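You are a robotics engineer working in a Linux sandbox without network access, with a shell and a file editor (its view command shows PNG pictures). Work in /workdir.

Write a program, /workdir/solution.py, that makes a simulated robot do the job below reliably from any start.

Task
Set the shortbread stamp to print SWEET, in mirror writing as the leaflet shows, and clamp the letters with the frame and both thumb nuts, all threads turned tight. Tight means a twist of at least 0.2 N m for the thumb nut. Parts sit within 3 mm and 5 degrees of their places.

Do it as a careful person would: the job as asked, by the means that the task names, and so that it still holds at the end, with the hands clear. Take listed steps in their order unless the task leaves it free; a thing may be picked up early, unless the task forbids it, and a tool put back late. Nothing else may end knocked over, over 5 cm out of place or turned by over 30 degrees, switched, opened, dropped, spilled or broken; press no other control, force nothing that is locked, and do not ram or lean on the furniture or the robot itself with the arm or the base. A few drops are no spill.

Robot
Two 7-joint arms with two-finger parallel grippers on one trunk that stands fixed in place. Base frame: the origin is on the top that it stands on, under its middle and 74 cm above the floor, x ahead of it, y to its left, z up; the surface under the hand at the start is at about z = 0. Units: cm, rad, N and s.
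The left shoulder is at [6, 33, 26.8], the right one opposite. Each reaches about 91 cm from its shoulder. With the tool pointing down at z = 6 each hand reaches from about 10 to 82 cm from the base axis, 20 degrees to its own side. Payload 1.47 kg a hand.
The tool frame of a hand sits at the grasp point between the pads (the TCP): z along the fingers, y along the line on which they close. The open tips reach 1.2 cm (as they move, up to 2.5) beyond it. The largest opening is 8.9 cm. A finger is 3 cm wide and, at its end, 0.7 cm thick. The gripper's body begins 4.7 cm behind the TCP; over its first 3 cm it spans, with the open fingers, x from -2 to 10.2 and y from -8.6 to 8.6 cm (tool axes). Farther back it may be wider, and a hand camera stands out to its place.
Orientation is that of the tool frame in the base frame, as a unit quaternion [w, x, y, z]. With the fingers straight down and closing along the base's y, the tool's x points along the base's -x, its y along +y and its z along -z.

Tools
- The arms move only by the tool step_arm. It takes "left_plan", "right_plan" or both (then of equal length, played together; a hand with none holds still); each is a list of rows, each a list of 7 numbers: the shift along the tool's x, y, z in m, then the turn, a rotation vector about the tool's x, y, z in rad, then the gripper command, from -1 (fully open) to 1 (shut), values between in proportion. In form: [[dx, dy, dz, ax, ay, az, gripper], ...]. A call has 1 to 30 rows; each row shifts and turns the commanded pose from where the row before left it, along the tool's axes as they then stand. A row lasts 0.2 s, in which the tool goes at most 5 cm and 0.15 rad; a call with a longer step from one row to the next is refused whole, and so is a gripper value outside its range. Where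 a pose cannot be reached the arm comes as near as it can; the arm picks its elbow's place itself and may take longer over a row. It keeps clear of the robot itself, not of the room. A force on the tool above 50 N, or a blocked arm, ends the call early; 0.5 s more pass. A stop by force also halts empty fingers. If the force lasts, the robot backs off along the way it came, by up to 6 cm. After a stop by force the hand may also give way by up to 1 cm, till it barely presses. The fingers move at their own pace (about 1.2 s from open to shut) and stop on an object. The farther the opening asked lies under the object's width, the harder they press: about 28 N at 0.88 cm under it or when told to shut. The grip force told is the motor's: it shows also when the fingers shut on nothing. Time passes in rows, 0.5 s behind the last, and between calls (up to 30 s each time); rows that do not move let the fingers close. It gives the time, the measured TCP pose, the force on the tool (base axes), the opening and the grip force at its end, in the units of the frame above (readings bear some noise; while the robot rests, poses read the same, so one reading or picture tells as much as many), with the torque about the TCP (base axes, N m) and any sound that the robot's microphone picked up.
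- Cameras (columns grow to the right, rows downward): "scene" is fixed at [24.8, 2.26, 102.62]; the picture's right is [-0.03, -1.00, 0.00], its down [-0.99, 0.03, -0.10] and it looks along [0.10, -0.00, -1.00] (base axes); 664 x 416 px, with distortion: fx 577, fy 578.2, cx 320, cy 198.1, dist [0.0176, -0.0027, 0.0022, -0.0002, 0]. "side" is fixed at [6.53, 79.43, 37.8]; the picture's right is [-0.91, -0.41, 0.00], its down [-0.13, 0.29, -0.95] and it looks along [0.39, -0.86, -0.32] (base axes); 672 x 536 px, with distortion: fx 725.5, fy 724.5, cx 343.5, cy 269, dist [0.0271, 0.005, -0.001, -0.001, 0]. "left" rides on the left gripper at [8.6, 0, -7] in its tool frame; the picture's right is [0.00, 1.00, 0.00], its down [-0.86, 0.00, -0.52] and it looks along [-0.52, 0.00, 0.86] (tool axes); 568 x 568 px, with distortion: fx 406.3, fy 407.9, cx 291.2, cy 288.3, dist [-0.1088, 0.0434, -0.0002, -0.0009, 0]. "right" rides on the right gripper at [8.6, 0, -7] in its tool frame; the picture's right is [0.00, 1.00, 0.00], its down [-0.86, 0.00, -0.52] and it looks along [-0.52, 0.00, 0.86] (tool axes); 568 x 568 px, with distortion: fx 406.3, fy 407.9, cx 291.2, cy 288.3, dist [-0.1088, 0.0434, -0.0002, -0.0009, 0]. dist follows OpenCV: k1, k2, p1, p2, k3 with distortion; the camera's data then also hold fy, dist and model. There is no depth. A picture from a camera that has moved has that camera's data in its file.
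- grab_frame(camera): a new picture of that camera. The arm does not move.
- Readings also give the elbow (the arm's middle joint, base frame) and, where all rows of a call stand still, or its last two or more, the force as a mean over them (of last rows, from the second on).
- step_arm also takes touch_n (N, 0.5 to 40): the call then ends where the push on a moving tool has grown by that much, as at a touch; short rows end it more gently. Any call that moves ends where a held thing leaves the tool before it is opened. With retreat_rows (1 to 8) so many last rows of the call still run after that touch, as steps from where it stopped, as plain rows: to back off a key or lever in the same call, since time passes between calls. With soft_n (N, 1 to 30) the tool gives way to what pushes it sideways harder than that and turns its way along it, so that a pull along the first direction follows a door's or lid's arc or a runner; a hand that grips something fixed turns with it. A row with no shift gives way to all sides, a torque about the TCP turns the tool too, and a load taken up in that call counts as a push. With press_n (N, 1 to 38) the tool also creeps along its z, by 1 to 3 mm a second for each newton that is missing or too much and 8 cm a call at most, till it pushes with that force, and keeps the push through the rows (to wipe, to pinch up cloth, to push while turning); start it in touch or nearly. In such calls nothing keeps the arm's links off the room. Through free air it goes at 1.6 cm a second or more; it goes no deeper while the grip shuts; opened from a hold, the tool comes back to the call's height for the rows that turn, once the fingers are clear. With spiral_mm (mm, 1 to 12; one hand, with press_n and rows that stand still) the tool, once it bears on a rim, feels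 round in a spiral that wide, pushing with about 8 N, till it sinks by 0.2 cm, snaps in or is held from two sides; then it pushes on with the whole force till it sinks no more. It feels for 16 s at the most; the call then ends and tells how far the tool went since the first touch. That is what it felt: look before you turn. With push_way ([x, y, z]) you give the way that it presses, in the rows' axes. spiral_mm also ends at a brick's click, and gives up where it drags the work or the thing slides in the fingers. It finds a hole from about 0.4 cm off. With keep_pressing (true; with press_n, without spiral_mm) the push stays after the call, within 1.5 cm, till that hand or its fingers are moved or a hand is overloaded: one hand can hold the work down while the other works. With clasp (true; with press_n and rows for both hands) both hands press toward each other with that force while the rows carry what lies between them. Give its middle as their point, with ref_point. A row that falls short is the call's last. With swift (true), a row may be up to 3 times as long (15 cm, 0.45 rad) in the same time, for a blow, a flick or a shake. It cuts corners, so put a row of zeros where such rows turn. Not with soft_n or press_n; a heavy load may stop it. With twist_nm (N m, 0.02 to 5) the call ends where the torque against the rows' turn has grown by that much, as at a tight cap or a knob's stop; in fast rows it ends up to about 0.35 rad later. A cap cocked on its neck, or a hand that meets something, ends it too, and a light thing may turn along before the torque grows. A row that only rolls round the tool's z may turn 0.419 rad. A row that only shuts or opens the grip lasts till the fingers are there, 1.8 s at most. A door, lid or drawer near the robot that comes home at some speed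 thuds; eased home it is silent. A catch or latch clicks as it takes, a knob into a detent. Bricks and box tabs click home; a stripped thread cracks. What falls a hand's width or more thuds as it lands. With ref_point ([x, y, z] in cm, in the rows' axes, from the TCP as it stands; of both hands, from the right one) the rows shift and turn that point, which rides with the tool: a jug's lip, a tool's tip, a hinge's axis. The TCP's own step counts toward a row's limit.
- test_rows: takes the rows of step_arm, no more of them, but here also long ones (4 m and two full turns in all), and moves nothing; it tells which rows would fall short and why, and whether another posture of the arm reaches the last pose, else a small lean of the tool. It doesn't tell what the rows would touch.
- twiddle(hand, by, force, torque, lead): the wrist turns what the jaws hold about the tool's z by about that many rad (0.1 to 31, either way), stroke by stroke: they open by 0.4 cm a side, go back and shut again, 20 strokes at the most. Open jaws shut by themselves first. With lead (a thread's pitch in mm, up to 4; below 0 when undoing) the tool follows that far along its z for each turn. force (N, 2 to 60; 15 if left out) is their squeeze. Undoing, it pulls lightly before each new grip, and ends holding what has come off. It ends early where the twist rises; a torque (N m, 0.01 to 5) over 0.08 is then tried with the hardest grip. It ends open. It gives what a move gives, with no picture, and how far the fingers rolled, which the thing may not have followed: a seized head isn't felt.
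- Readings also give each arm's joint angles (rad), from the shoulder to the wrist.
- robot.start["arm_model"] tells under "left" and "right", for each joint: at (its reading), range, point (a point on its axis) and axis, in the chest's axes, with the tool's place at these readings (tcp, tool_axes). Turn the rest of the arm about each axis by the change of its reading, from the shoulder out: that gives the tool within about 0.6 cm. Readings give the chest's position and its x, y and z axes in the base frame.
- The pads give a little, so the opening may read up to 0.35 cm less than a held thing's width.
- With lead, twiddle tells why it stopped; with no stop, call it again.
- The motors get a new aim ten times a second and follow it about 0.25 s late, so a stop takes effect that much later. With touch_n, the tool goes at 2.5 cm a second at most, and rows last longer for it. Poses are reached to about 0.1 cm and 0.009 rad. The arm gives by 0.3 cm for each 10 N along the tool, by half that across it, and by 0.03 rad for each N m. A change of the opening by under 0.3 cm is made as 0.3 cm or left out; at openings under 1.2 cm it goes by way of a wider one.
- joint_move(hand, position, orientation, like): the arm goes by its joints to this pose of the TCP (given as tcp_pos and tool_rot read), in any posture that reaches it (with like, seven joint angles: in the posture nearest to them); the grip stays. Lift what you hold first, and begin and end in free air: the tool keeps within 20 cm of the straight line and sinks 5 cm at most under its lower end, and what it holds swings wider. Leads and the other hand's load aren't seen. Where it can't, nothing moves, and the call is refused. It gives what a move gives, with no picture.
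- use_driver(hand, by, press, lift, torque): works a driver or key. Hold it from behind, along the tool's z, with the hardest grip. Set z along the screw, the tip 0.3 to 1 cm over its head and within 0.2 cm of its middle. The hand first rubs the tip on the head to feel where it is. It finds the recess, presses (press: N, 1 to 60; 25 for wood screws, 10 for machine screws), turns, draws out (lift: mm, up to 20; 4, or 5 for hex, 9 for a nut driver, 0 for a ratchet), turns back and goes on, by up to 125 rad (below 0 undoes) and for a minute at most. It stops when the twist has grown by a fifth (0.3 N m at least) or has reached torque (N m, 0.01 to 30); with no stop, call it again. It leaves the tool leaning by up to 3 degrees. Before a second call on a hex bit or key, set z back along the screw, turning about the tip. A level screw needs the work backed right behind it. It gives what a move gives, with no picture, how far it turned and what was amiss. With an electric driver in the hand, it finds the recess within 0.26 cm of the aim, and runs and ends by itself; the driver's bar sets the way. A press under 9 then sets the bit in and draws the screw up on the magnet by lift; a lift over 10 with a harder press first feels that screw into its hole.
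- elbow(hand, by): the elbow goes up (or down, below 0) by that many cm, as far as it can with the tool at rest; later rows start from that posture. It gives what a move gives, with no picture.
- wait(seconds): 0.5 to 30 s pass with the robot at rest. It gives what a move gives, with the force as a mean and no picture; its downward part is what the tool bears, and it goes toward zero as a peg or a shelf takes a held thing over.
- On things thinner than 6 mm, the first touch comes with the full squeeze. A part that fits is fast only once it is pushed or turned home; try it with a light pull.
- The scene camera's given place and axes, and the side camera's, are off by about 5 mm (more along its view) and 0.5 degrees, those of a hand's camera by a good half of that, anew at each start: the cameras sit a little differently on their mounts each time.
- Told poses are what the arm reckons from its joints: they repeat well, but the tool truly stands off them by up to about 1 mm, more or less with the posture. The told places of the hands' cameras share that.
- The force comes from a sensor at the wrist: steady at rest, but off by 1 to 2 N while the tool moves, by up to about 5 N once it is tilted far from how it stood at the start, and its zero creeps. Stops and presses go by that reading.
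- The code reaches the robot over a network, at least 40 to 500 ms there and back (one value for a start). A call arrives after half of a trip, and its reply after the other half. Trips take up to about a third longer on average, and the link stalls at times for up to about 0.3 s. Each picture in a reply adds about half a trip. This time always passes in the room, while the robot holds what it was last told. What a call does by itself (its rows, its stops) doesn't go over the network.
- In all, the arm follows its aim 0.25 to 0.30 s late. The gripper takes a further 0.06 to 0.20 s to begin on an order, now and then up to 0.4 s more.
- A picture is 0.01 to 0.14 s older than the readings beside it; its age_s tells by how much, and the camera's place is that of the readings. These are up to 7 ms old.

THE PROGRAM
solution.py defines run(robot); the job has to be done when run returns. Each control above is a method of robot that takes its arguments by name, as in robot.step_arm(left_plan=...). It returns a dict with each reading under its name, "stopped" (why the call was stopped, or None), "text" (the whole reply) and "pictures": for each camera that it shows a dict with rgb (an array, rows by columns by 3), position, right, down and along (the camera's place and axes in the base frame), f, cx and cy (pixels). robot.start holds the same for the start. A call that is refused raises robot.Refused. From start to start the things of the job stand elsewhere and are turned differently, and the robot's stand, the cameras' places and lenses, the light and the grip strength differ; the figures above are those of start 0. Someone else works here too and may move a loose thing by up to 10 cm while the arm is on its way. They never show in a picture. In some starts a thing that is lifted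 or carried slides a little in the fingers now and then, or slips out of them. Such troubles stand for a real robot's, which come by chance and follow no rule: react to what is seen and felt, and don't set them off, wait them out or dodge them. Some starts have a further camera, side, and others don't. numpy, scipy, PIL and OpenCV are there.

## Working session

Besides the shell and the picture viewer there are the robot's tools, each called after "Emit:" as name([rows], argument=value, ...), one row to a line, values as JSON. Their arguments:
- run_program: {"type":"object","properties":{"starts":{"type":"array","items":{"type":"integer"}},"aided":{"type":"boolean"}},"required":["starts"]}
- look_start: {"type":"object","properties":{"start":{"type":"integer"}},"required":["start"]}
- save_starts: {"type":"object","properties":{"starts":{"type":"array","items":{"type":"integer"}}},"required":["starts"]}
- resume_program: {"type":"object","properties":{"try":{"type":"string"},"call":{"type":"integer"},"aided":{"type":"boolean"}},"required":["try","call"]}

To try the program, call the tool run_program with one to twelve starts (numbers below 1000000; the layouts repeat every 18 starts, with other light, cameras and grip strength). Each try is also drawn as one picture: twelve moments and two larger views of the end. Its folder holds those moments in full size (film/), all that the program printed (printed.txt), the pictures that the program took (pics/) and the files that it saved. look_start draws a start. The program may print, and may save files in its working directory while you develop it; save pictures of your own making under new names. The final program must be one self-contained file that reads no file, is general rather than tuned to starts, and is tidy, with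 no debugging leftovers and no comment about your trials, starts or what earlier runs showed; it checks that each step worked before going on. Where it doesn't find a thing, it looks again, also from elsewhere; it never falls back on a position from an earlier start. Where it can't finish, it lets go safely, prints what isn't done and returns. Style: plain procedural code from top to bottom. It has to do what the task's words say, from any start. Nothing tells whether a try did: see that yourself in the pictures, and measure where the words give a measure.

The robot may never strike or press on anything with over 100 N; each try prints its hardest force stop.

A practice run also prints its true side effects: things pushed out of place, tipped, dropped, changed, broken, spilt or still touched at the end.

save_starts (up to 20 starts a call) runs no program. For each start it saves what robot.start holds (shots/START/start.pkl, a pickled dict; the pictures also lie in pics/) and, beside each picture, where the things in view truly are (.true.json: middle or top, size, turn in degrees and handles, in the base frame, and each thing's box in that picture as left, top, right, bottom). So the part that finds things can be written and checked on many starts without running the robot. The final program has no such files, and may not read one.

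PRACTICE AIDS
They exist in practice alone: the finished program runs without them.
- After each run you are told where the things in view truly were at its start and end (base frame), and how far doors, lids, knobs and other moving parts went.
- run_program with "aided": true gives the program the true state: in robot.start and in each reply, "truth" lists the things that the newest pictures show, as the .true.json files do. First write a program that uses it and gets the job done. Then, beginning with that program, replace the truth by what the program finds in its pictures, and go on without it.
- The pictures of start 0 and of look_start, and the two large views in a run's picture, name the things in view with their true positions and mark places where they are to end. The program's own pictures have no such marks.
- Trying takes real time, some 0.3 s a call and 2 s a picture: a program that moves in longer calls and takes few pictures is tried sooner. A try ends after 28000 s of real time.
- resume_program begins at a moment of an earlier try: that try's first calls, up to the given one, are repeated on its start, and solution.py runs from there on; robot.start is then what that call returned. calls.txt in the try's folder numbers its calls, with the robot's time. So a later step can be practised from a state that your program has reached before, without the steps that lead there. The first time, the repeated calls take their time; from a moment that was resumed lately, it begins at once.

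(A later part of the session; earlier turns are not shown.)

```bash
cd /workdir && wc src/*.py && cat src/p1_shapes.py src/p3_motion.py
```

```text
  262  1492 10286 src/p1_shapes.py
  348  2169 16533 src/p2_vision.py
  300  1455 12002 src/p3_motion.py
  377  2182 17539 src/p4_finding.py
  294  1796 13505 src/p5_handling.py
  317  1730 14018 src/p6_job.py
 1898 10824 83883 total
"""Set a shortbread stamp to print SWEET and clamp the letters.

Every part is found by fitting its known shape to the hand cameras' pictures.
The block is laid flat on a free spot, the tiles go into its pockets in the
leaflet's order, the frame goes over them and both thumb nuts are turned tight
while the other hand holds the block.

Lengths are in cm, angles in rad. A pose is a 4 x 4 matrix. A box is the 4 x 4
matrix that maps the cube [-1, 1]^3 onto it. A thing is a dict with its kind
and its pose; a view is a picture with the pose of its camera.
"""
import itertools

import cv2
import numpy as np
from scipy.spatial.transform import Rotation

HANDS = ("left", "right")
OTHER = {"left": "right", "right": "left"}
WORD = "SWEET"

# All that is known about the robot and the things; filled in by run().
NOW = {}


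class Setback(Exception):
    """A step did not work out and has to be begun again."""


# ------------------------------------------------------------------ geometry

CUBE = np.array([(*corner, 1.0) for corner in itertools.product((-1, 1), repeat=3)]).T
FINGERS_DOWN = np.diag([-1.0, 1.0, -1.0, 1.0])


def shift(x=0.0, y=0.0, z=0.0):
    pose = np.eye(4)
    pose[:3, 3] = x, y, z
    return pose


def turn(x=0.0, y=0.0, z=0.0):
    """The pose that turns by the rotation vector (x, y, z)."""
    pose = np.eye(4)
    pose[:3, :3] = cv2.Rodrigues(np.array([x, y, z], float))[0]
    return pose


def nudge(step):
    """The pose of six numbers: a shift and a rotation vector."""
    pose = turn(*step[3:])
    pose[:3, 3] = step[:3]
    return pose


def inverse(pose):
    return np.linalg.inv(pose)


def offset(first, second):
    """The six numbers that lead from one pose to another, in the first one's axes."""
    between = inverse(first) @ second
    return np.r_[between[:3, 3], Rotation.from_matrix(between[:3, :3]).as_rotvec()]


def carry(pose, points):
    return np.asarray(points, float) @ pose[:3, :3].T + pose[:3, 3]


def length(vectors):
    return np.linalg.norm(vectors, axis=-1)


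def heading(pose):
    return np.arctan2(pose[1, 0], pose[0, 0])


def lean(pose):
    """The angle between a pose's z axis and the vertical."""
    return np.arccos(np.clip(pose[2, 2], -1, 1))


def wrap(angle):
    return (angle + np.pi) % (2 * np.pi) - np.pi


def angles(count):
    return np.arange(count) * 2 * np.pi / count


def box(x, y, z):
    """The box that spans these three ranges; a single number stands for plus and minus it."""
    spans = np.array([(-span, span) if np.isscalar(span) else span for span in (x, y, z)], float)
    result = np.diag([*np.abs(spans[:, 1] - spans[:, 0]) / 2, 1.0])
    result[:3, 3] = spans.mean(axis=1)
    return result


def corners(boxes):
    return (boxes @ CUBE)[:, :3].transpose(0, 2, 1)


def in_box_units(boxes, points):
    back = inverse(boxes)
    return points @ back[:, :3, :3].transpose(0, 2, 1) + back[:, None, :3, 3]


def hidden(boxes, eye, points):
    """For each point, whether a box stands between it and the eye."""
    start = in_box_units(boxes, points)
    way = in_box_units(boxes, eye[None]) - start + 1e-9
    low, high = (-1 - start) / way, (1 - start) / way
    enter = np.maximum(np.minimum(low, high).max(axis=2), 0)
    leave = np.minimum(np.maximum(low, high).min(axis=2), 1)
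    return ((leave - enter) * length(points - eye) > 0.02).any(axis=0)


def distances(boxes, points):
    """The distance of each point from the nearest box; below zero inside one."""
    half = np.linalg.norm(boxes[:, :3, :3], axis=1)[:, None]
    beyond = (np.abs(in_box_units(boxes, points)) - 1) * half
    return (length(np.maximum(beyond, 0)) + np.minimum(beyond.max(axis=2), 0)).min(axis=0)


# -------------------------------------------------------------------- shapes
# A tile's and a nut's origin is its middle; that of the block, the frame and
# the board is the middle of the top face. A letter stands upright along y.

BOARD_TOP = 0.8
BLOCK_HEIGHT = 2.4
POCKET_PITCH = 1.95
POCKET_DEPTH = 0.8
STUD_X = 7.8
STUD_HEIGHT = 1.5
THREAD_PITCH = 0.1
FRAME_HEIGHT = 0.5
NUT_RADIUS = 1.2
NUT_HALF = 0.55
TILE_HALF = 1.4
FOOT_TOP = -0.6
BODY_TOP = 1.08

STROKES = {
    "S": [[(-0.5, 0.35), (-0.2, 0.6), (0.2, 0.6), (0.5, 0.33), (0.3, 0.08),
           (-0.3, -0.08), (-0.5, -0.33), (-0.2, -0.6), (0.2, -0.6), (0.5, -0.35)]],
    "W": [[(-0.5, 0.6), (-0.27, -0.6), (0, 0.25), (0.27, -0.6), (0.5, 0.6)]],
    "E": [[(-0.42, 0.6), (0.42, 0.6), (0.42, -0.6), (-0.42, -0.6)], [(0.42, 0), (-0.25, 0)]],
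    "T": [[(-0.5, 0.6), (0.5, 0.6)], [(0, 0.6), (0, -0.6)]],
    "A": [[(-0.5, -0.6), (0, 0.6), (0.5, -0.6)], [(-0.3, -0.2), (0.3, -0.2)]],
    "L": [[(0.4, 0.6), (0.4, -0.6), (-0.45, -0.6)]],
}
COLOUR = {"S": "red", "W": "blue", "E": "yellow", "T": "green",
          "A": "orange", "L": "purple", "nut": "yellow"}


def tile_boxes(letter):
    """A tile's foot, its body and the strokes of its mirrored letter, less their round edges."""
    boxes = [box(0.76, 1.16, (-1.36, FOOT_TOP)), box(0.76, 0.85, (FOOT_TOP, BODY_TOP))]
    for stroke in STROKES[letter]:
        for (x0, y0), (x1, y1) in zip(stroke, stroke[1:]):
            place = shift((x0 + x1) / 2, (y0 + y1) / 2) @ turn(z=np.arctan2(y1 - y0, x1 - x0))
            half = np.hypot(x1 - x0, y1 - y0) / 2 + 0.04
            boxes.append(place @ box(half, 0.1, (BODY_TOP, 1.33)))
    return np.array(boxes)


BOXES = {letter: tile_boxes(letter) for letter in STROKES}
BOXES["nut"] = np.array([turn(z=angle) @ box(1.14, 0.47, NUT_HALF) for angle in angles(8)[:4]])
BOXES["block"] = np.array([box(9.5, 2.5, (-BLOCK_HEIGHT, 0))]
                          + [shift(x) @ box(0.3, 0.3, (0, STUD_HEIGHT)) for x in (-STUD_X, STUD_X)])
BOXES["frame"] = np.array([box(9.5, 2.2, (-FRAME_HEIGHT, 0))])
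BOXES["board"] = np.array([box(33, 8, (-BOARD_TOP, 0))]
                          + [shift(x, 4.25) @ box(0.4, 3.2, (0, 1.2)) for x in (15.8, 27.2)])
# The leaflet leans back from the board's far edge on a stand, in front of a wall.
LEAFLET = np.array([shift(0, 8, -BOARD_TOP) @ turn(x=0.947) @ box(21, (0, 32.8), (-9, 0))])
WALL = np.array([box(200, (29, 60), 100)])


def finger_reach(gap):
    """How far the finger tips stand beyond the TCP; they swing on 5.5 cm links."""
    return np.sqrt(5.5 ** 2 - (gap / 2 - 0.894) ** 2) - 2.97


def finger_boxes(gap):
    """Tip plate, rib and link of both fingers, in the tool frame."""
    tip, inner = finger_reach(gap), gap / 2
    one = [box(1.6, (inner, inner + 0.7), (tip - 4.1, tip)),
           box(0.9, (inner + 0.7, inner + 1.4), (tip - 4.1, tip - 1.05)),
           box(1.5, (inner + 0.1, inner + 1.9), (tip - 7.5, tip - 4.1)),
           box(1.5, (inner + 1.9, inner + 5.2), (tip - 8.5, tip - 5.3))]
    return np.array(one + [np.diag([1.0, -1, 1, 1]) @ part for part in one])


def line(start, end, count, bright=(0, 0, 0)):
    """Samples of an edge: each row holds a point, the edge's way and its brighter side."""
    start, end = np.array(start, float), np.array(end, float)
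    way = (end - start) / length(end - start)
    return np.array([[*(start + share * (end - start)), *way, *bright]
                     for share in (np.arange(count) + 1) / (count + 1)])


def rim(x, y, z, spacing, at=0.0, bright_outside=0):
    """Samples of a level rectangle with half sides x and y, centred on (at, 0)."""
    sides = []
    for sign in (-1, 1):
        bright = sign * bright_outside
        sides.append(line((at - x, sign * y, z), (at + x, sign * y, z),
                          int(2 * x / spacing), (0, bright, 0)))
        sides.append(line((at + sign * x, -y, z), (at + sign * x, y, z),
                          int(2 * y / spacing), (bright, 0, 0)))
    return np.vstack(sides)


def ring(radius, z, count, at=0.0, bright_outside=0):
    """Samples of a level circle centred on (at, 0)."""
    return np.array([[at + radius * c, radius * s, z, -s, c, 0,
                      bright_outside * c, bright_outside * s, 0]
                     for c, s in zip(np.cos(angles(count)), np.sin(angles(count)))])


def moved_edges(pose, edges):
    return np.hstack([carry(pose, edges[:, :3]),
                      edges[:, 3:6] @ pose[:3, :3].T, edges[:, 6:] @ pose[:3, :3].T])


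def tile_edges():
    edges = [rim(0.78, 1.18, -1.38, 0.12), rim(0.78, 0.88, BODY_TOP, 0.12)]
    for x, y in itertools.product((-0.78, 0.78), (-1, 1)):
        edges.append(line((x, 1.18 * y, -1.38), (x, 1.18 * y, FOOT_TOP), 4))
        edges.append(line((x, 0.88 * y, FOOT_TOP), (x, 0.88 * y, BODY_TOP), 10))
        edges.append(line((x, 1.18 * y, FOOT_TOP), (0, 1.18 * y, FOOT_TOP), 5))
    return np.vstack(edges)


def finger_edges(gap):
    """The straight parts of the fingers' outline as the hand's own camera sees them."""
    tip, edges = finger_reach(gap), []
    for side in (-1, 1):
        pad, back, rib = (side * (gap / 2 + out) for out in (0.015, 0.71, 1.41))
        edges += [line((-1.5, pad, tip - 0.5), (-1.5, pad, tip - 3.5), 24, (0, -side, 0)),
                  line((-1.2, pad, tip - 0.1), (1.2, pad, tip - 0.1), 20, (0, -side, 0)),
                  line((1.58, back, tip - 0.3), (1.58, back, tip - 1.5), 12, (0, side, 0)),
                  line((0.77, rib, tip - 1.4), (0.77, rib, tip - 2.9), 14, (0, side, 0)),
                  line((1.48, pad + side * 0.3, tip - 0.115),
                       (1.48, pad + side * 0.65, tip - 0.115), 8, (1, 0, 1))]
    return np.vstack(edges)


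POCKET_X = [(2 - index) * POCKET_PITCH for index in range(len(WORD))]
EDGES = {letter: tile_edges() for letter in STROKES}
EDGES["nut"] = np.vstack([ring(NUT_RADIUS, NUT_HALF, 72), ring(0.31, NUT_HALF, 24, 0, 1)])
EDGES["block"] = np.vstack([rim(9.5, 2.5, 0, 0.3)]
                           + [rim(0.85, 1.25, 0, 0.2, x, 1) for x in POCKET_X])
EDGES["frame"] = np.vstack([rim(9.5, 2.2, 0, 0.3), rim(4.84, 0.985, 0, 0.2)]
                           + [ring(0.37, 0, 12, x) for x in (-STUD_X, STUD_X)])
EDGES["board"] = rim(33, 8, 0, 0.6)

# The leaflet's steps: each part with its seat in the block's frame. Seen from
# above, the word runs from right to left.
STEPS = ([(letter, shift(x, 0, TILE_HALF - POCKET_DEPTH)) for letter, x in zip(WORD, POCKET_X)]
         + [("frame", shift(z=FRAME_HEIGHT))]
         + [("nut", shift(x, 0, FRAME_HEIGHT + NUT_HALF)) for x in (STUD_X, -STUD_X)])


# ------------------------------------------------------- reach and clearance

# The hand behind its fingers as balls (x, y, z, radius) in the tool frame.
HAND_BALLS = np.array([(0, -3, -7.3, 3.0), (0, 3, -7.3, 3.0), (0, -2, -11, 3.8), (0, 2, -11, 3.8),
                       (0, 0, -15, 4.7), (0, 0, -19, 5.5), (0, 0, -25, 5.5), (9.4, 0, -8.4, 2.4),
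                       (6, 0, -11, 1.2), (-4.4, -1.2, -10.2, 2.5), (-4.4, 1.2, -10.2, 2.5)])
CUBE_EDGES = np.array([[*np.roll((share, a, b), roll), 1.0] for share in np.linspace(-1, 1, 9)
                       for a in (-1, 1) for b in (-1, 1) for roll in range(3)]).T
TABLE = np.array([box(300, 300, (-50, 0))])
TRUNK_FRONT = 8.0


def hand_down(x, y, z, yaw, pitch=0.0):
    """A tool pose with the fingers down; at yaw 0 the camera is on the robot's side.

    A positive pitch swings the fingers toward the camera's side.
    """
    return shift(x, y, z) @ turn(z=yaw) @ FINGERS_DOWN @ turn(y=pitch)


def arm_chain(hand, joints):
    """The tool's pose and each joint's point and axis at these joint angles."""
    model, chain = NOW["arms"][hand], NOW["chest"]
    points, axes = [], []
    for point, axis, angle in zip(model["point"], model["axis"], joints - np.array(model["at"])):
        points.append(carry(chain, point))
        axes.append(chain[:3, :3] @ axis)
        link = turn(*np.multiply(axis, angle))
        link[:3, 3] = point - link[:3, :3] @ point
        chain = chain @ link
    tool = shift(*model["tcp"])
    tool[:3, :3] = np.transpose(model["tool_axes"])
    return chain @ tool, np.array(points), np.array(axes)


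def shoulder(hand):
    return carry(NOW["chest"], NOW["arms"][hand]["point"][0])


def posture(hand, goal):
    """Joint angles, elbow up, that put the tool at a pose; None if it is out of easy reach."""
    limits = np.array(NOW["arms"][hand]["range"]) + (0.08, -0.08)
    out = goal[:3, 3] - shoulder(hand)
    joints = np.array([np.arctan2(out[1], out[0]) * NOW["arms"][hand]["axis"][0][2],
                       0, 0, 2.2, 0, 0.94, 0])
    tool, _, axes = arm_chain(hand, joints)
    joints[6] = wrap(heading(goal) - heading(tool)) * np.sign(axes[6, 2])
    for _ in range(25):
        tool, points, axes = arm_chain(hand, joints)
        error = np.r_[(goal - tool)[:3, 3] / 30, tool[:3, :3] @ offset(tool, goal)[3:]]
        if length(error) < 1e-3:
            return joints if joints[3] > 0.7 and joints[5] > 0.25 else None
        jacobian = np.vstack([np.cross(axes, tool[:3, 3] - points).T / 30, axes.T])
        jacobian[:, 2] = 0
        step = jacobian.T @ np.linalg.solve(jacobian @ jacobian.T + 1e-4 * np.eye(6), error)
        joints += step / max(1, np.abs(step).max() / 0.4)
        joints = np.r_[np.clip(joints, *limits.T)[:6], wrap(joints[6])]
    return None


def solid_boxes(thing):
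    """A thing's boxes in the base frame, with a tile's letter as one box."""
    boxes = BOXES[thing["kind"]]
    if thing["kind"] in STROKES:
        boxes = np.array([*boxes[:2], box(0.6, 0.7, (BODY_TOP, TILE_HALF))])
    return thing["pose"] @ boxes


def edge_points(boxes):
    return (boxes @ CUBE_EDGES)[:, :3].transpose(0, 2, 1).reshape(-1, 3)


def space_between(boxes, things):
    """The least distance between some boxes and any of these things, up to 6 cm."""
    points = edge_points(boxes)
    least = 6.0
    for thing in things:
        others = solid_boxes(thing)
        near = distances(others, points).min()
        if near < 6:
            least = min(least, near, distances(boxes, edge_points(others)).min())
    return least


def furniture():
    """The boxes of what stands high behind the board."""
    return NOW["board"] @ np.vstack([LEAFLET, WALL])


def ground():
    return np.vstack([TABLE, NOW["board"] @ BOXES["board"]])


def arm_space(hand, joints):
    """How far the arm and the hand's body stay from everything, less what is wanted."""
    tool, points, _ = arm_chain(hand, joints)
    forearm = np.linspace(points[5], points[3], 6)
    centres = np.vstack([carry(tool, HAND_BALLS[:, :3]), forearm])
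    radii = np.r_[HAND_BALLS[:, 3], np.full(len(forearm), 6.5)]
    low = np.vstack([ground()] + [solid_boxes(thing) for thing in NOW["things"]])
    return min((distances(low, centres) - radii).min() - 0.7,
               (distances(furniture(), centres) - radii).min() - 1.0,
               (centres[:, 0] - radii)[:len(HAND_BALLS)].min() - TRUNK_FRONT)


def finger_space(tool, gap, but=()):
    """How far the fingers stay from all things but some; the ground may come very near."""
    boxes = tool @ finger_boxes(gap)
    points = edge_points(boxes)
    beside = np.vstack([points + (0.2 * np.cos(a), 0.2 * np.sin(a), 0) for a in angles(4)])
    if distances(ground(), beside[beside[:, 2] < points[:, 2].min() + 2.5]).min() < 0.1:
        return -1.0
    return min(space_between(boxes, all_but(*but)), distances(furniture(), points).min() - 0.5)


def feasible(hand, tool):
    joints = posture(hand, tool)
    return joints is not None and arm_space(hand, joints) > 0


def all_but(*some):
    return [thing for thing in NOW["things"] if not any(thing is one for one in some)]


def name_of(kind):
    return f"{kind} tile" if kind in STROKES else kind


def things_of(kind):
    return [thing for thing in NOW["things"] if thing["kind"] == kind]


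# -------------------------------------------------------------------- moving

WIDEST = 8.88
BODY_ROWS = 25  # the gripper's body may show in so many rows at the foot of a picture


def reading(hand, name):
    return np.array(NOW["reply"][f"{hand}_{name}"])


def tool_pose(hand):
    w, x, y, z = reading(hand, "tool_rot")
    pose = shift(*reading(hand, "tcp_pos"))
    pose[:3, :3] = Rotation.from_quat((x, y, z, w)).as_matrix()
    return pose


def settle():
    NOW["reply"] = NOW["robot"].wait(seconds=0.5)


def check_load(hand):
    """Raise a setback if what the hand held has left its fingers."""
    held = NOW["held"][hand]
    if held and ("left the tool" in NOW["reply"]["text"]
                 or reading(hand, "finger_gap") < held["width"] - 0.6):
        NOW["held"][hand] = None
        NOW["aim"][hand] = tool_pose(hand)
        raise Setback(f"the {name_of(held['kind'])} slipped out of the fingers")


def play(hand, steps, **options):
    """Run rows, each given as the six numbers of a nudge. Tells whether they ran to their end."""
    order = 1 - 2 * NOW["gap"][hand] / WIDEST
    rows = [[*np.multiply(step, (0.01, 0.01, 0.01, 1, 1, 1)).tolist(), float(order)] for step in steps]
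    NOW["reply"] = NOW["robot"].step_arm(**{f"{hand}_plan": rows}, **options)
    NOW["aim"][hand] = tool_pose(hand)
    check_load(hand)
    return not NOW["reply"]["stopped"] and "out of reach" not in NOW["reply"]["text"]


def glide(hand, goal, stride=1.5, **options):
    """Move the tool straight to a pose, stride cm a row. Tells whether it got there."""
    start = NOW["aim"][hand]
    way = offset(start, goal)
    count = int(max(1, np.ceil(length(way[:3]) / stride), np.ceil(length(way[3:]) / 0.12)))
    path = [start @ nudge(way * index / count) for index in range(count + 1)]
    steps = [offset(here, there) for here, there in zip(path, path[1:])]
    for first in range(0, count, 30):
        if not play(hand, steps[first:first + 30], **options):
            return False
    NOW["aim"][hand] = goal
    return True


def grip(hand, gap):
    """Open or shut the fingers; gives the opening that they came to."""
    if gap != NOW["gap"][hand]:
        NOW["gap"][hand] = gap
        glide(hand, NOW["aim"][hand])
    return float(reading(hand, "finger_gap"))


def upward(tool):
    """The way out from between things: up, but in the plane of the fingers."""
    way = (0, 0, 1) - tool[2, 1] * tool[:3, 1]
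    return way / length(way)


def raised(tool, by):
    return shift(*by * upward(tool)) @ tool


def load_boxes(hand, tool):
    """The boxes of the fingers and of what they hold, with the tool at a pose."""
    boxes = finger_boxes(max(NOW["gap"][hand], float(reading(hand, "finger_gap"))))
    held = NOW["held"][hand]
    return tool @ (boxes if held is None else np.vstack([boxes, solid_boxes(held)]))


def swing(hand, goal, joints):
    """Go to a pose by the joints. Tells whether the arm got there."""
    x, y, z, w = Rotation.from_matrix(goal[:3, :3]).as_quat().tolist()
    like = np.clip(joints, *np.transpose(NOW["arms"][hand]["range"]))
    try:
        NOW["reply"] = NOW["robot"].joint_move(hand=hand, position=goal[:3, 3].tolist(),
                                               orientation=[w, x, y, z], like=like.tolist())
    except NOW["robot"].Refused:
        return False
    check_load(hand)
    miss = offset(goal, tool_pose(hand))
    there = length(miss[:3]) < 0.3 and length(miss[3:]) < 0.02
    NOW["aim"][hand] = goal if there else tool_pose(hand)
    return there


def swing_is_clear(hand, first, last):
    """Whether arm, fingers and load pass over everything between two postures."""
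    low = np.vstack([ground()] + [solid_boxes(thing) for thing in NOW["things"]])
    for joints in np.linspace(first, last, 3 + int(np.abs(last - first).max() / 0.12)):
        points = edge_points(load_boxes(hand, arm_chain(hand, joints)[0]))
        if (arm_space(hand, joints) < 0 or distances(furniture(), points).min() < 1.0
                or distances(low, points).min() < 0.9 or points[:, 2].min() < 5.5):
            return False
    return True


def travel(hand, goal):
    """Bring the tool to a pose: up, across by the joints, and down."""
    start = NOW["aim"][hand]
    way = offset(start, goal)
    if length((goal - start)[:2, 3]) > 2.5 or length(way[3:]) > 0.3:
        for level in (6.5, 8, 10, 13, 17, 22, 28):
            ends = [raised(end, max(0, level - corners(load_boxes(hand, end))[..., 2].min()))
                    for end in (start, goal)]
            first, last = (posture(hand, end) for end in ends)
            if last is None:
                continue
            if first is None:
                first = reading(hand, "joint angles")
            wrist = reading(hand, "joint angles")[6]
            first[6] = wrist + wrap(first[6] - wrist)
            if not swing_is_clear(hand, first, last):
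                continue
            if ends[0][2, 3] > NOW["aim"][hand][2, 3] + 0.05:
                glide(hand, ends[0])
            if swing(hand, ends[1], last) or swing(hand, ends[1], last):
                break
        else:
            raise Setback(f"the {hand} hand finds no free way")
    if not np.allclose(NOW["aim"][hand], goal, atol=0.004) and not glide(hand, goal, touch_n=8):
        raise Setback(f"the {hand} hand was stopped on its way")


def park(hand):
    """Put a hand out of the other's way, beside its own shoulder."""
    x, y, _ = shoulder(hand)
    travel(hand, hand_down(x + 20, y + 19 * np.sign(y), 28, 1.2 * np.sign(y), 0.3))


def refine_mount(hand, picture):
    """Learn from a picture of the open fingers how the camera sits, unless that is well known."""
    if NOW["mount fit"][hand] < 0.93 and NOW["gap"][hand] == WIDEST:
        mount, share = calibrate(picture, NOW["told mount"][hand], float(reading(hand, "finger_gap")))
        if share > NOW["mount fit"][hand]:
            NOW["mount"][hand], NOW["mount fit"][hand] = mount, share


def hand_view(hand, picture):
    """The view of a hand's picture; the picture's axes tell the tool's turn most finely."""
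    tool = told_pose(picture) @ inverse(NOW["told mount"][hand])
    tool[:3, 3] = reading(hand, "tcp_pos")
    view = make_view(picture, tool @ NOW["mount"][hand], NOW["cast"][hand])
    view["tool"] = tool
    view["free"] = 1 - covered(view, tool @ finger_boxes(float(reading(hand, "finger_gap"))), 2)
    view["free"][-BODY_ROWS:] = 0
    return view


def look(hand):
    """A view from a hand's camera, taken at rest."""
    settle()
    check_load(hand)
    picture = NOW["robot"].grab_frame(camera=hand)["pictures"][hand]
    refine_mount(hand, picture)
    return hand_view(hand, picture)
```

```bash
cd /workdir && cat src/p5_handling.py
```

```text
# ------------------------------------------------------ taking and putting down
# A grasp is a dict: the thing's kind, its pose in the tool frame and its width.

OPENING = 1.0   # how much wider than a thing the fingers open
SQUEEZE = 1.0   # how much narrower they are told to shut
HOVER = 3.5     # the height of the last look before going down
NUT_WIDTH = 2.55


def straight_grasp(kind, width, x, depth, twist=0.0):
    """From straight above, with the thing's origin at x and the tips that deep under it."""
    pose = shift(x, 0, finger_reach(width) - depth) @ FINGERS_DOWN @ turn(z=twist)
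    return {"kind": kind, "pose": pose, "width": width}


def mounting_grasps(kind):
    """The grasps with which a part can be put on the block.

    A tile is held off the fingers' middle, so that they miss its seated neighbour.
    """
    if kind == "frame":
        return [straight_grasp(kind, 4.4, 0, depth) for depth in (0.65, 0.36)]
    if kind == "nut":
        return [straight_grasp(kind, NUT_WIDTH, 0, 0.3)]
    return [straight_grasp(kind, 1.8, x, 0.15) for x in (-0.8, 0.8)]


def twins(kind):
    """The turns about its own axis after which a part looks the same."""
    count = {"nut": 12, "S": 2, "frame": 2, "block": 2}.get(kind, 1)
    return [turn(z=angle) for angle in angles(count)]


def best_first(options):
    """Pairs of merit and choice, sorted, less those that are ruled out."""
    return sorted((option for option in options if option[0] > -np.inf), key=lambda option: -option[0])


def tool_for(pose, grasp):
    return pose @ inverse(grasp["pose"])


def room_for(thing, pose, grasp):
    """The open fingers' distance from all else, with the thing at a pose."""
    tool = tool_for(pose, grasp)
    return min(finger_space(raised(tool, up), grasp["width"] + OPENING, [thing]) for up in (0, 1.5))


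def reaches(hand, tool):
    return feasible(hand, tool) and feasible(hand, raised(tool, HOVER + 2))


def letting_go(pose, grasp):
    """The tool pose for letting go of a thing so that it comes to rest at this pose.

    A hand that would have to lean far sets it on its edge, from where it tips into place.
    """
    tool = tool_for(pose, grasp)
    pitch = np.arctan2(tool[2, 0], -tool[2, 2])
    tool = tool @ turn(y=-np.sign(pitch) * np.clip(abs(pitch) - 0.7, 0, 0.3))
    tipped = tool @ grasp["pose"]
    sink = underside(grasp["kind"], tipped) - underside(grasp["kind"], pose)
    return shift(*(pose - tipped)[:2, 3], -sink) @ tool


def drop_of(grasp, rest):
    """How far a thing held so has to fall into a way of resting; infinite if it must not."""
    kind = grasp["kind"]
    tool = letting_go(shift(z=-underside(kind, rest)) @ rest, grasp)
    drop = max(0, 0.15 - corners(tool @ finger_boxes(grasp["width"]))[..., 2].min(),
               0.9 - (carry(tool, HAND_BALLS[:, :3])[:, 2] - HAND_BALLS[:, 3]).min())
    return drop if abs(tool[2, 1]) < 0.3 and drop < (1.5 if kind == "nut" else 0.5) else np.inf


def slanted_grasps(kind, untwisted, twist, pitch):
    """Grasps of a tile or nut that close along one of its directions, each with its merit."""
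    pose = untwisted @ turn(z=twist)
    if kind == "nut":
        width, face = NUT_WIDTH, itertools.product((-0.3, 0, 0.3), [0], np.linspace(-0.5, 0.5, 7))
    else:
        width = 1.8 if abs(np.cos(twist)) > 0.5 else 1.6
        face = itertools.product(np.linspace(-0.7, 0.7, 7), [0], np.linspace(-0.5, 1.0, 7))
    face = np.array(list(face))
    middle = shift(*carry(pose, face.mean(axis=0)))
    middle[:3, 1:3] = np.c_[pose[:3, 1], -upward(pose)]
    middle[:3, 0] = np.cross(middle[:3, 1], middle[:3, 2])
    tip, floor, options = finger_reach(width), underside(kind, pose), []
    aside = 0.8 if kind == "nut" else 1.2
    for x, depth in itertools.product(np.linspace(-aside, aside, 13), np.linspace(-0.2, 0.7, 10)):
        tool = middle @ turn(y=pitch) @ shift(x, 0, depth - tip)
        on_pad = carry(inverse(tool) @ pose, face)
        contact = ((np.abs(on_pad[:, 0]) < 1.5) & (on_pad[:, 2] < tip - 0.1)).mean()
        tips = carry(tool, [(-1.6, 0, tip), (1.6, 0, tip)])
        on_foot = width == 1.8 and carry(inverse(pose), tips)[:, 2].min() < FOOT_TOP + 0.1
        if contact > 0.2 and not on_foot and tips[:, 2].min() > floor + 0.08:
            grasp = {"kind": kind, "pose": inverse(tool) @ untwisted, "width": width}
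            options.append((min(contact, 0.65) - 0.06 * abs(x) - 0.2 * abs(pitch), grasp))
    return options


def any_grasps(thing, pose, rest):
    """From each direction, the best grasp that brings a thing from a pose to a way of resting."""
    kind = thing["kind"]
    if kind in COLOUR:
        groups = [slanted_grasps(kind, pose, twist, pitch) for twist in angles(12 if kind == "nut" else 4)
                  if abs((pose @ turn(z=twist))[2, 1]) < 0.5 for pitch in (0, 0.4, -0.2, -0.38, -0.55)]
    else:
        width, depths = (5.0, (1.7, 1.1)) if kind == "block" else (4.4, (0.8, 0.36))
        groups = [[(0.3 * depth - 0.08 * abs(x), straight_grasp(kind, width, x, depth, twist))
                   for x in (0, 1.5, -1.5, 3, -3, 4.5, -4.5) for depth in depths] for twist in (0, np.pi)]
    least = max(0.12 - 0.06 * NOW["failures"], -0.2)
    best = []
    for group in groups:
        group = best_first((merit - 0.4 * drop_of(grasp, rest), grasp) for merit, grasp in group)
        group = group[::1 + len(group) // 15]
        rooms = [room_for(thing, pose, grasp) for _, grasp in group]
        best += best_first((merit + min(room, 0.45) - 0.3 * abs(tool_for(pose, grasp)[2, 1]), grasp)
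                           for (merit, grasp), room in zip(group, rooms) if room > least)[:1]
    return [grasp for _, grasp in best_first(best)]


def firm_under(kind, pose):
    """Whether a thing at this pose would lie well on the board or well off it."""
    half = (2.5, 2.5) if kind in COLOUR else (9.0, 1.8)
    return np.ptp(floor_under(carry(pose, rim(*half, 0, 0.8)[:, :3]))) == 0


def free_spots(thing):
    """Level poses on the board and in front of it with room for a thing, the handiest first."""
    kind, rated = thing["kind"], []
    middle = carry(NOW["board"], (0, -3, 0)) * (1, 0.7, 1)
    for x, y in itertools.product(range(-28, 29, 2), (1, -1, -3, -5, -12, -14, -16, -18)):
        pose = resting(kind, NOW["board"] @ shift(x, y))
        if pose[0, 3] < 25 or not firm_under(kind, pose):
            continue
        boxes = solid_boxes({"kind": kind, "pose": pose})
        room = min(space_between(boxes, all_but(thing)),
                   distances(NOW["board"] @ BOXES["board"][1:], edge_points(boxes)).min() + 1)
        way = length(pose[:3, 3] - middle) + 0.6 * length((pose - thing["pose"])[:3, 3])
        if room > 1.5:
            rated.append((way - 6 * min(room, 4.5), pose))
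    spots = []
    for _, pose in sorted(rated, key=lambda option: option[0]):
        if all(length((pose - other)[:2, 3]) > 3 for other in spots):
            spots.append(pose)
    return spots[:20]


def landing(hand, thing, grasp, rest, spots, suits=None):
    """A pose at which a hand can put down what it holds so, in this way of resting; or None."""
    kind, drop = thing["kind"], drop_of(grasp, rest)
    if drop == np.inf:
        return None
    for spot in spots:
        yaws = angles(12 if kind in COLOUR else 2)
        poses = [resting(kind, spot @ turn(z=yaw) @ rest) for yaw in yaws]
        for pose in sorted(poses, key=lambda pose: -tool_for(pose, grasp)[1, 1]):
            tool = shift(z=drop) @ letting_go(pose, grasp)
            if (reaches(hand, tool) and room_for(thing, tool @ grasp["pose"], grasp) > 0.4
                    and (suits is None or suits(pose))):
                return pose
    return None


def hover_over(hand, thing, grasp):
    park(OTHER[hand])
    grip(hand, grasp["width"] + OPENING)
    travel(hand, raised(tool_for(thing["pose"], grasp), HOVER))


def sight(hand, thing):
    """Take a last look at a thing from just above it and correct its place."""
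    view, kind = look(hand), thing["kind"]
    if kind not in COLOUR:
        there = track([view], thing)
    else:
        patch = cut_out(view, COLOUR[kind], thing["pose"][:3, 3], all_but(thing))
        ways = ON_THE_LEVEL[:2] if kind == "nut" else ON_THE_LEVEL
        pose = fit_colour([patch], kind, thing["pose"], ways)
        if lean(pose) < 0.02:
            slack = (0.1, 0.1, 1e-3, 1e-5, 1e-5, 1e-5 if kind == "nut" else 0.03)
            finer, share, _ = fit_edges([view], EDGES[kind], BOXES[kind], pose, slack, (4, 3, 2, 2))
            pose = finer if share > 0.55 else pose
        there = still_there(view, thing) and length((pose - thing["pose"])[:3, 3]) < 0.6
        thing["pose"] = pose
    if not there:
        raise Setback(f"the {name_of(kind)} has moved")


def reach_round(hand, tool):
    """Lower the open fingers to a pose, feeling for anything in their way."""
    glide(hand, raised(tool, HOVER - 0.7), touch_n=4)
    if not glide(hand, tool, 0.25, touch_n=3) and length((tool_pose(hand) - tool)[:3, 3]) > 0.25:
        raise Setback("the fingers met something on their way down")


def take(hand, thing, grasp):
    hover_over(hand, thing, grasp)
    sight(hand, thing)
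    tool = tool_for(thing["pose"], grasp)
    reach_round(hand, tool)
    if abs(grip(hand, grasp["width"] - SQUEEZE) - grasp["width"] + 0.05) > 0.25:
        raise Setback(f"the fingers did not shut on the {name_of(thing['kind'])} as they should")
    x, _, z = offset(tool_pose(hand), tool)[:3]
    NOW["held"][hand] = dict(grasp, pose=shift(x, 0, z) @ grasp["pose"])
    NOW["things"] = all_but(thing)
    glide(hand, raised(NOW["aim"][hand], HOVER), 0.7)


def check_hold(hand, view):
    """See how the held thing sits in the fingers now. Gives how far it has slid and swung."""
    held = NOW["held"][hand]
    kind, tool = held["kind"], view["tool"]
    pivot, own_axes = shift(*held["pose"][:3, 3]), held["pose"][:3, :3] ** 2
    slack = np.r_[(0.05, 0.02, 0.15) @ own_axes, (0.005, 0.03, 0.008) @ own_axes]
    rated = [(0.4, np.zeros(6))]
    for z, angle in itertools.product(np.linspace(-0.3, 0.75, 8), (-0.16, 0, 0.16)):
        pose = tool @ shift(z=z) @ pivot @ turn(y=angle) @ inverse(pivot) @ held["pose"]
        pose, share, _ = fit_edges([view], EDGES[kind], BOXES[kind], pose,
                                   slack * (1 if kind in STROKES else 2), (6, 4, 3, 2, 2))
        slid = offset(tool @ held["pose"], pose)
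        rated.append((share - 0.1 * length(slid[:3]) - 0.8 * length(slid[3:]), slid))
    slid = max(rated, key=lambda option: option[0])[1]
    held["pose"] = held["pose"] @ nudge(slid)
    return length(slid[:3]), length(slid[3:])


def release(hand, pose):
    """Open the fingers, rise clear and note that the thing now lies at this pose."""
    held, NOW["held"][hand] = NOW["held"][hand], None
    NOW["things"].append({"kind": held["kind"], "pose": pose})
    grip(hand, held["width"] + OPENING)
    glide(hand, raised(NOW["aim"][hand], HOVER), 0.7)


def put_down(hand, pose):
    """Set what a hand holds down at a pose, after a look whether the place is still free."""
    held = NOW["held"][hand]
    planned = letting_go(pose, held)
    travel(hand, shift(z=HOVER + 1.5) @ planned)
    view = look(hand)
    check_hold(hand, view)
    notice(view)
    if space_between(solid_boxes(dict(held, pose=pose)), NOW["things"]) < 0.5:
        raise Setback("the free spot is taken")
    tool = letting_go(pose, held)
    if not feasible(hand, shift(z=0.3) @ tool):
        tool = planned
    clear = max(0.6, 0.5 + floor_under(pose[:3, 3]) - corners(load_boxes(hand, tool))[..., 2].min())
    if not glide(hand, shift(z=clear) @ tool, 0.4, touch_n=3):
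        if (tool_pose(hand) - tool)[2, 3] > clear + 0.4:
            raise Setback("something is in the way on the free spot")
    else:
        glide(hand, shift(z=-0.6) @ tool, 0.1, touch_n=2.5)
    release(hand, pose)


def way_to_rest(thing, pose, rest, spots, suits=None):
    """A hand, a grasp and a landing that bring a thing from a pose to a way of resting; or None."""
    grasps = [(hand, grasp) for grasp in any_grasps(thing, pose, rest) for hand in hands_for(pose[:3, 3])
              if reaches(hand, tool_for(pose, grasp))]
    for hand, grasp in grasps[:24]:
        goal = landing(hand, thing, grasp, rest, spots, suits)
        if goal is not None:
            return hand, grasp, goal
    return None


def relay(thing, suits):
    """Put a thing on a free spot: upright and to suit, else upright, else ready to be stood up."""
    pose, spots, upright = thing["pose"], free_spots(thing), RESTS[0]
    way = way_to_rest(thing, pose, upright, spots, suits) or way_to_rest(thing, pose, upright, spots)
    for rest in RESTS[1:5] if thing["kind"] in COLOUR else ():
        way = way or way_to_rest(thing, pose, rest, spots[:4],
                                 lambda lying: way_to_rest(thing, lying, upright, spots))
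    if way is None:
        raise Setback(f"the fingers cannot get at the {name_of(thing['kind'])}")
    hand, grasp, goal = way
    take(hand, thing, grasp)
    put_down(hand, goal)


def put_aside(hand):
    """Put what a hand holds on a free spot."""
    thing = in_hands()[0]
    spots = free_spots(thing)[NOW["failures"] // 2:]
    for rest in RESTS:
        pose = landing(hand, thing, NOW["held"][hand], rest, spots)
        if pose is not None:
            put_down(hand, pose)
            return
    raise Setback(f"there is no room to put the {name_of(thing['kind'])} down")
```

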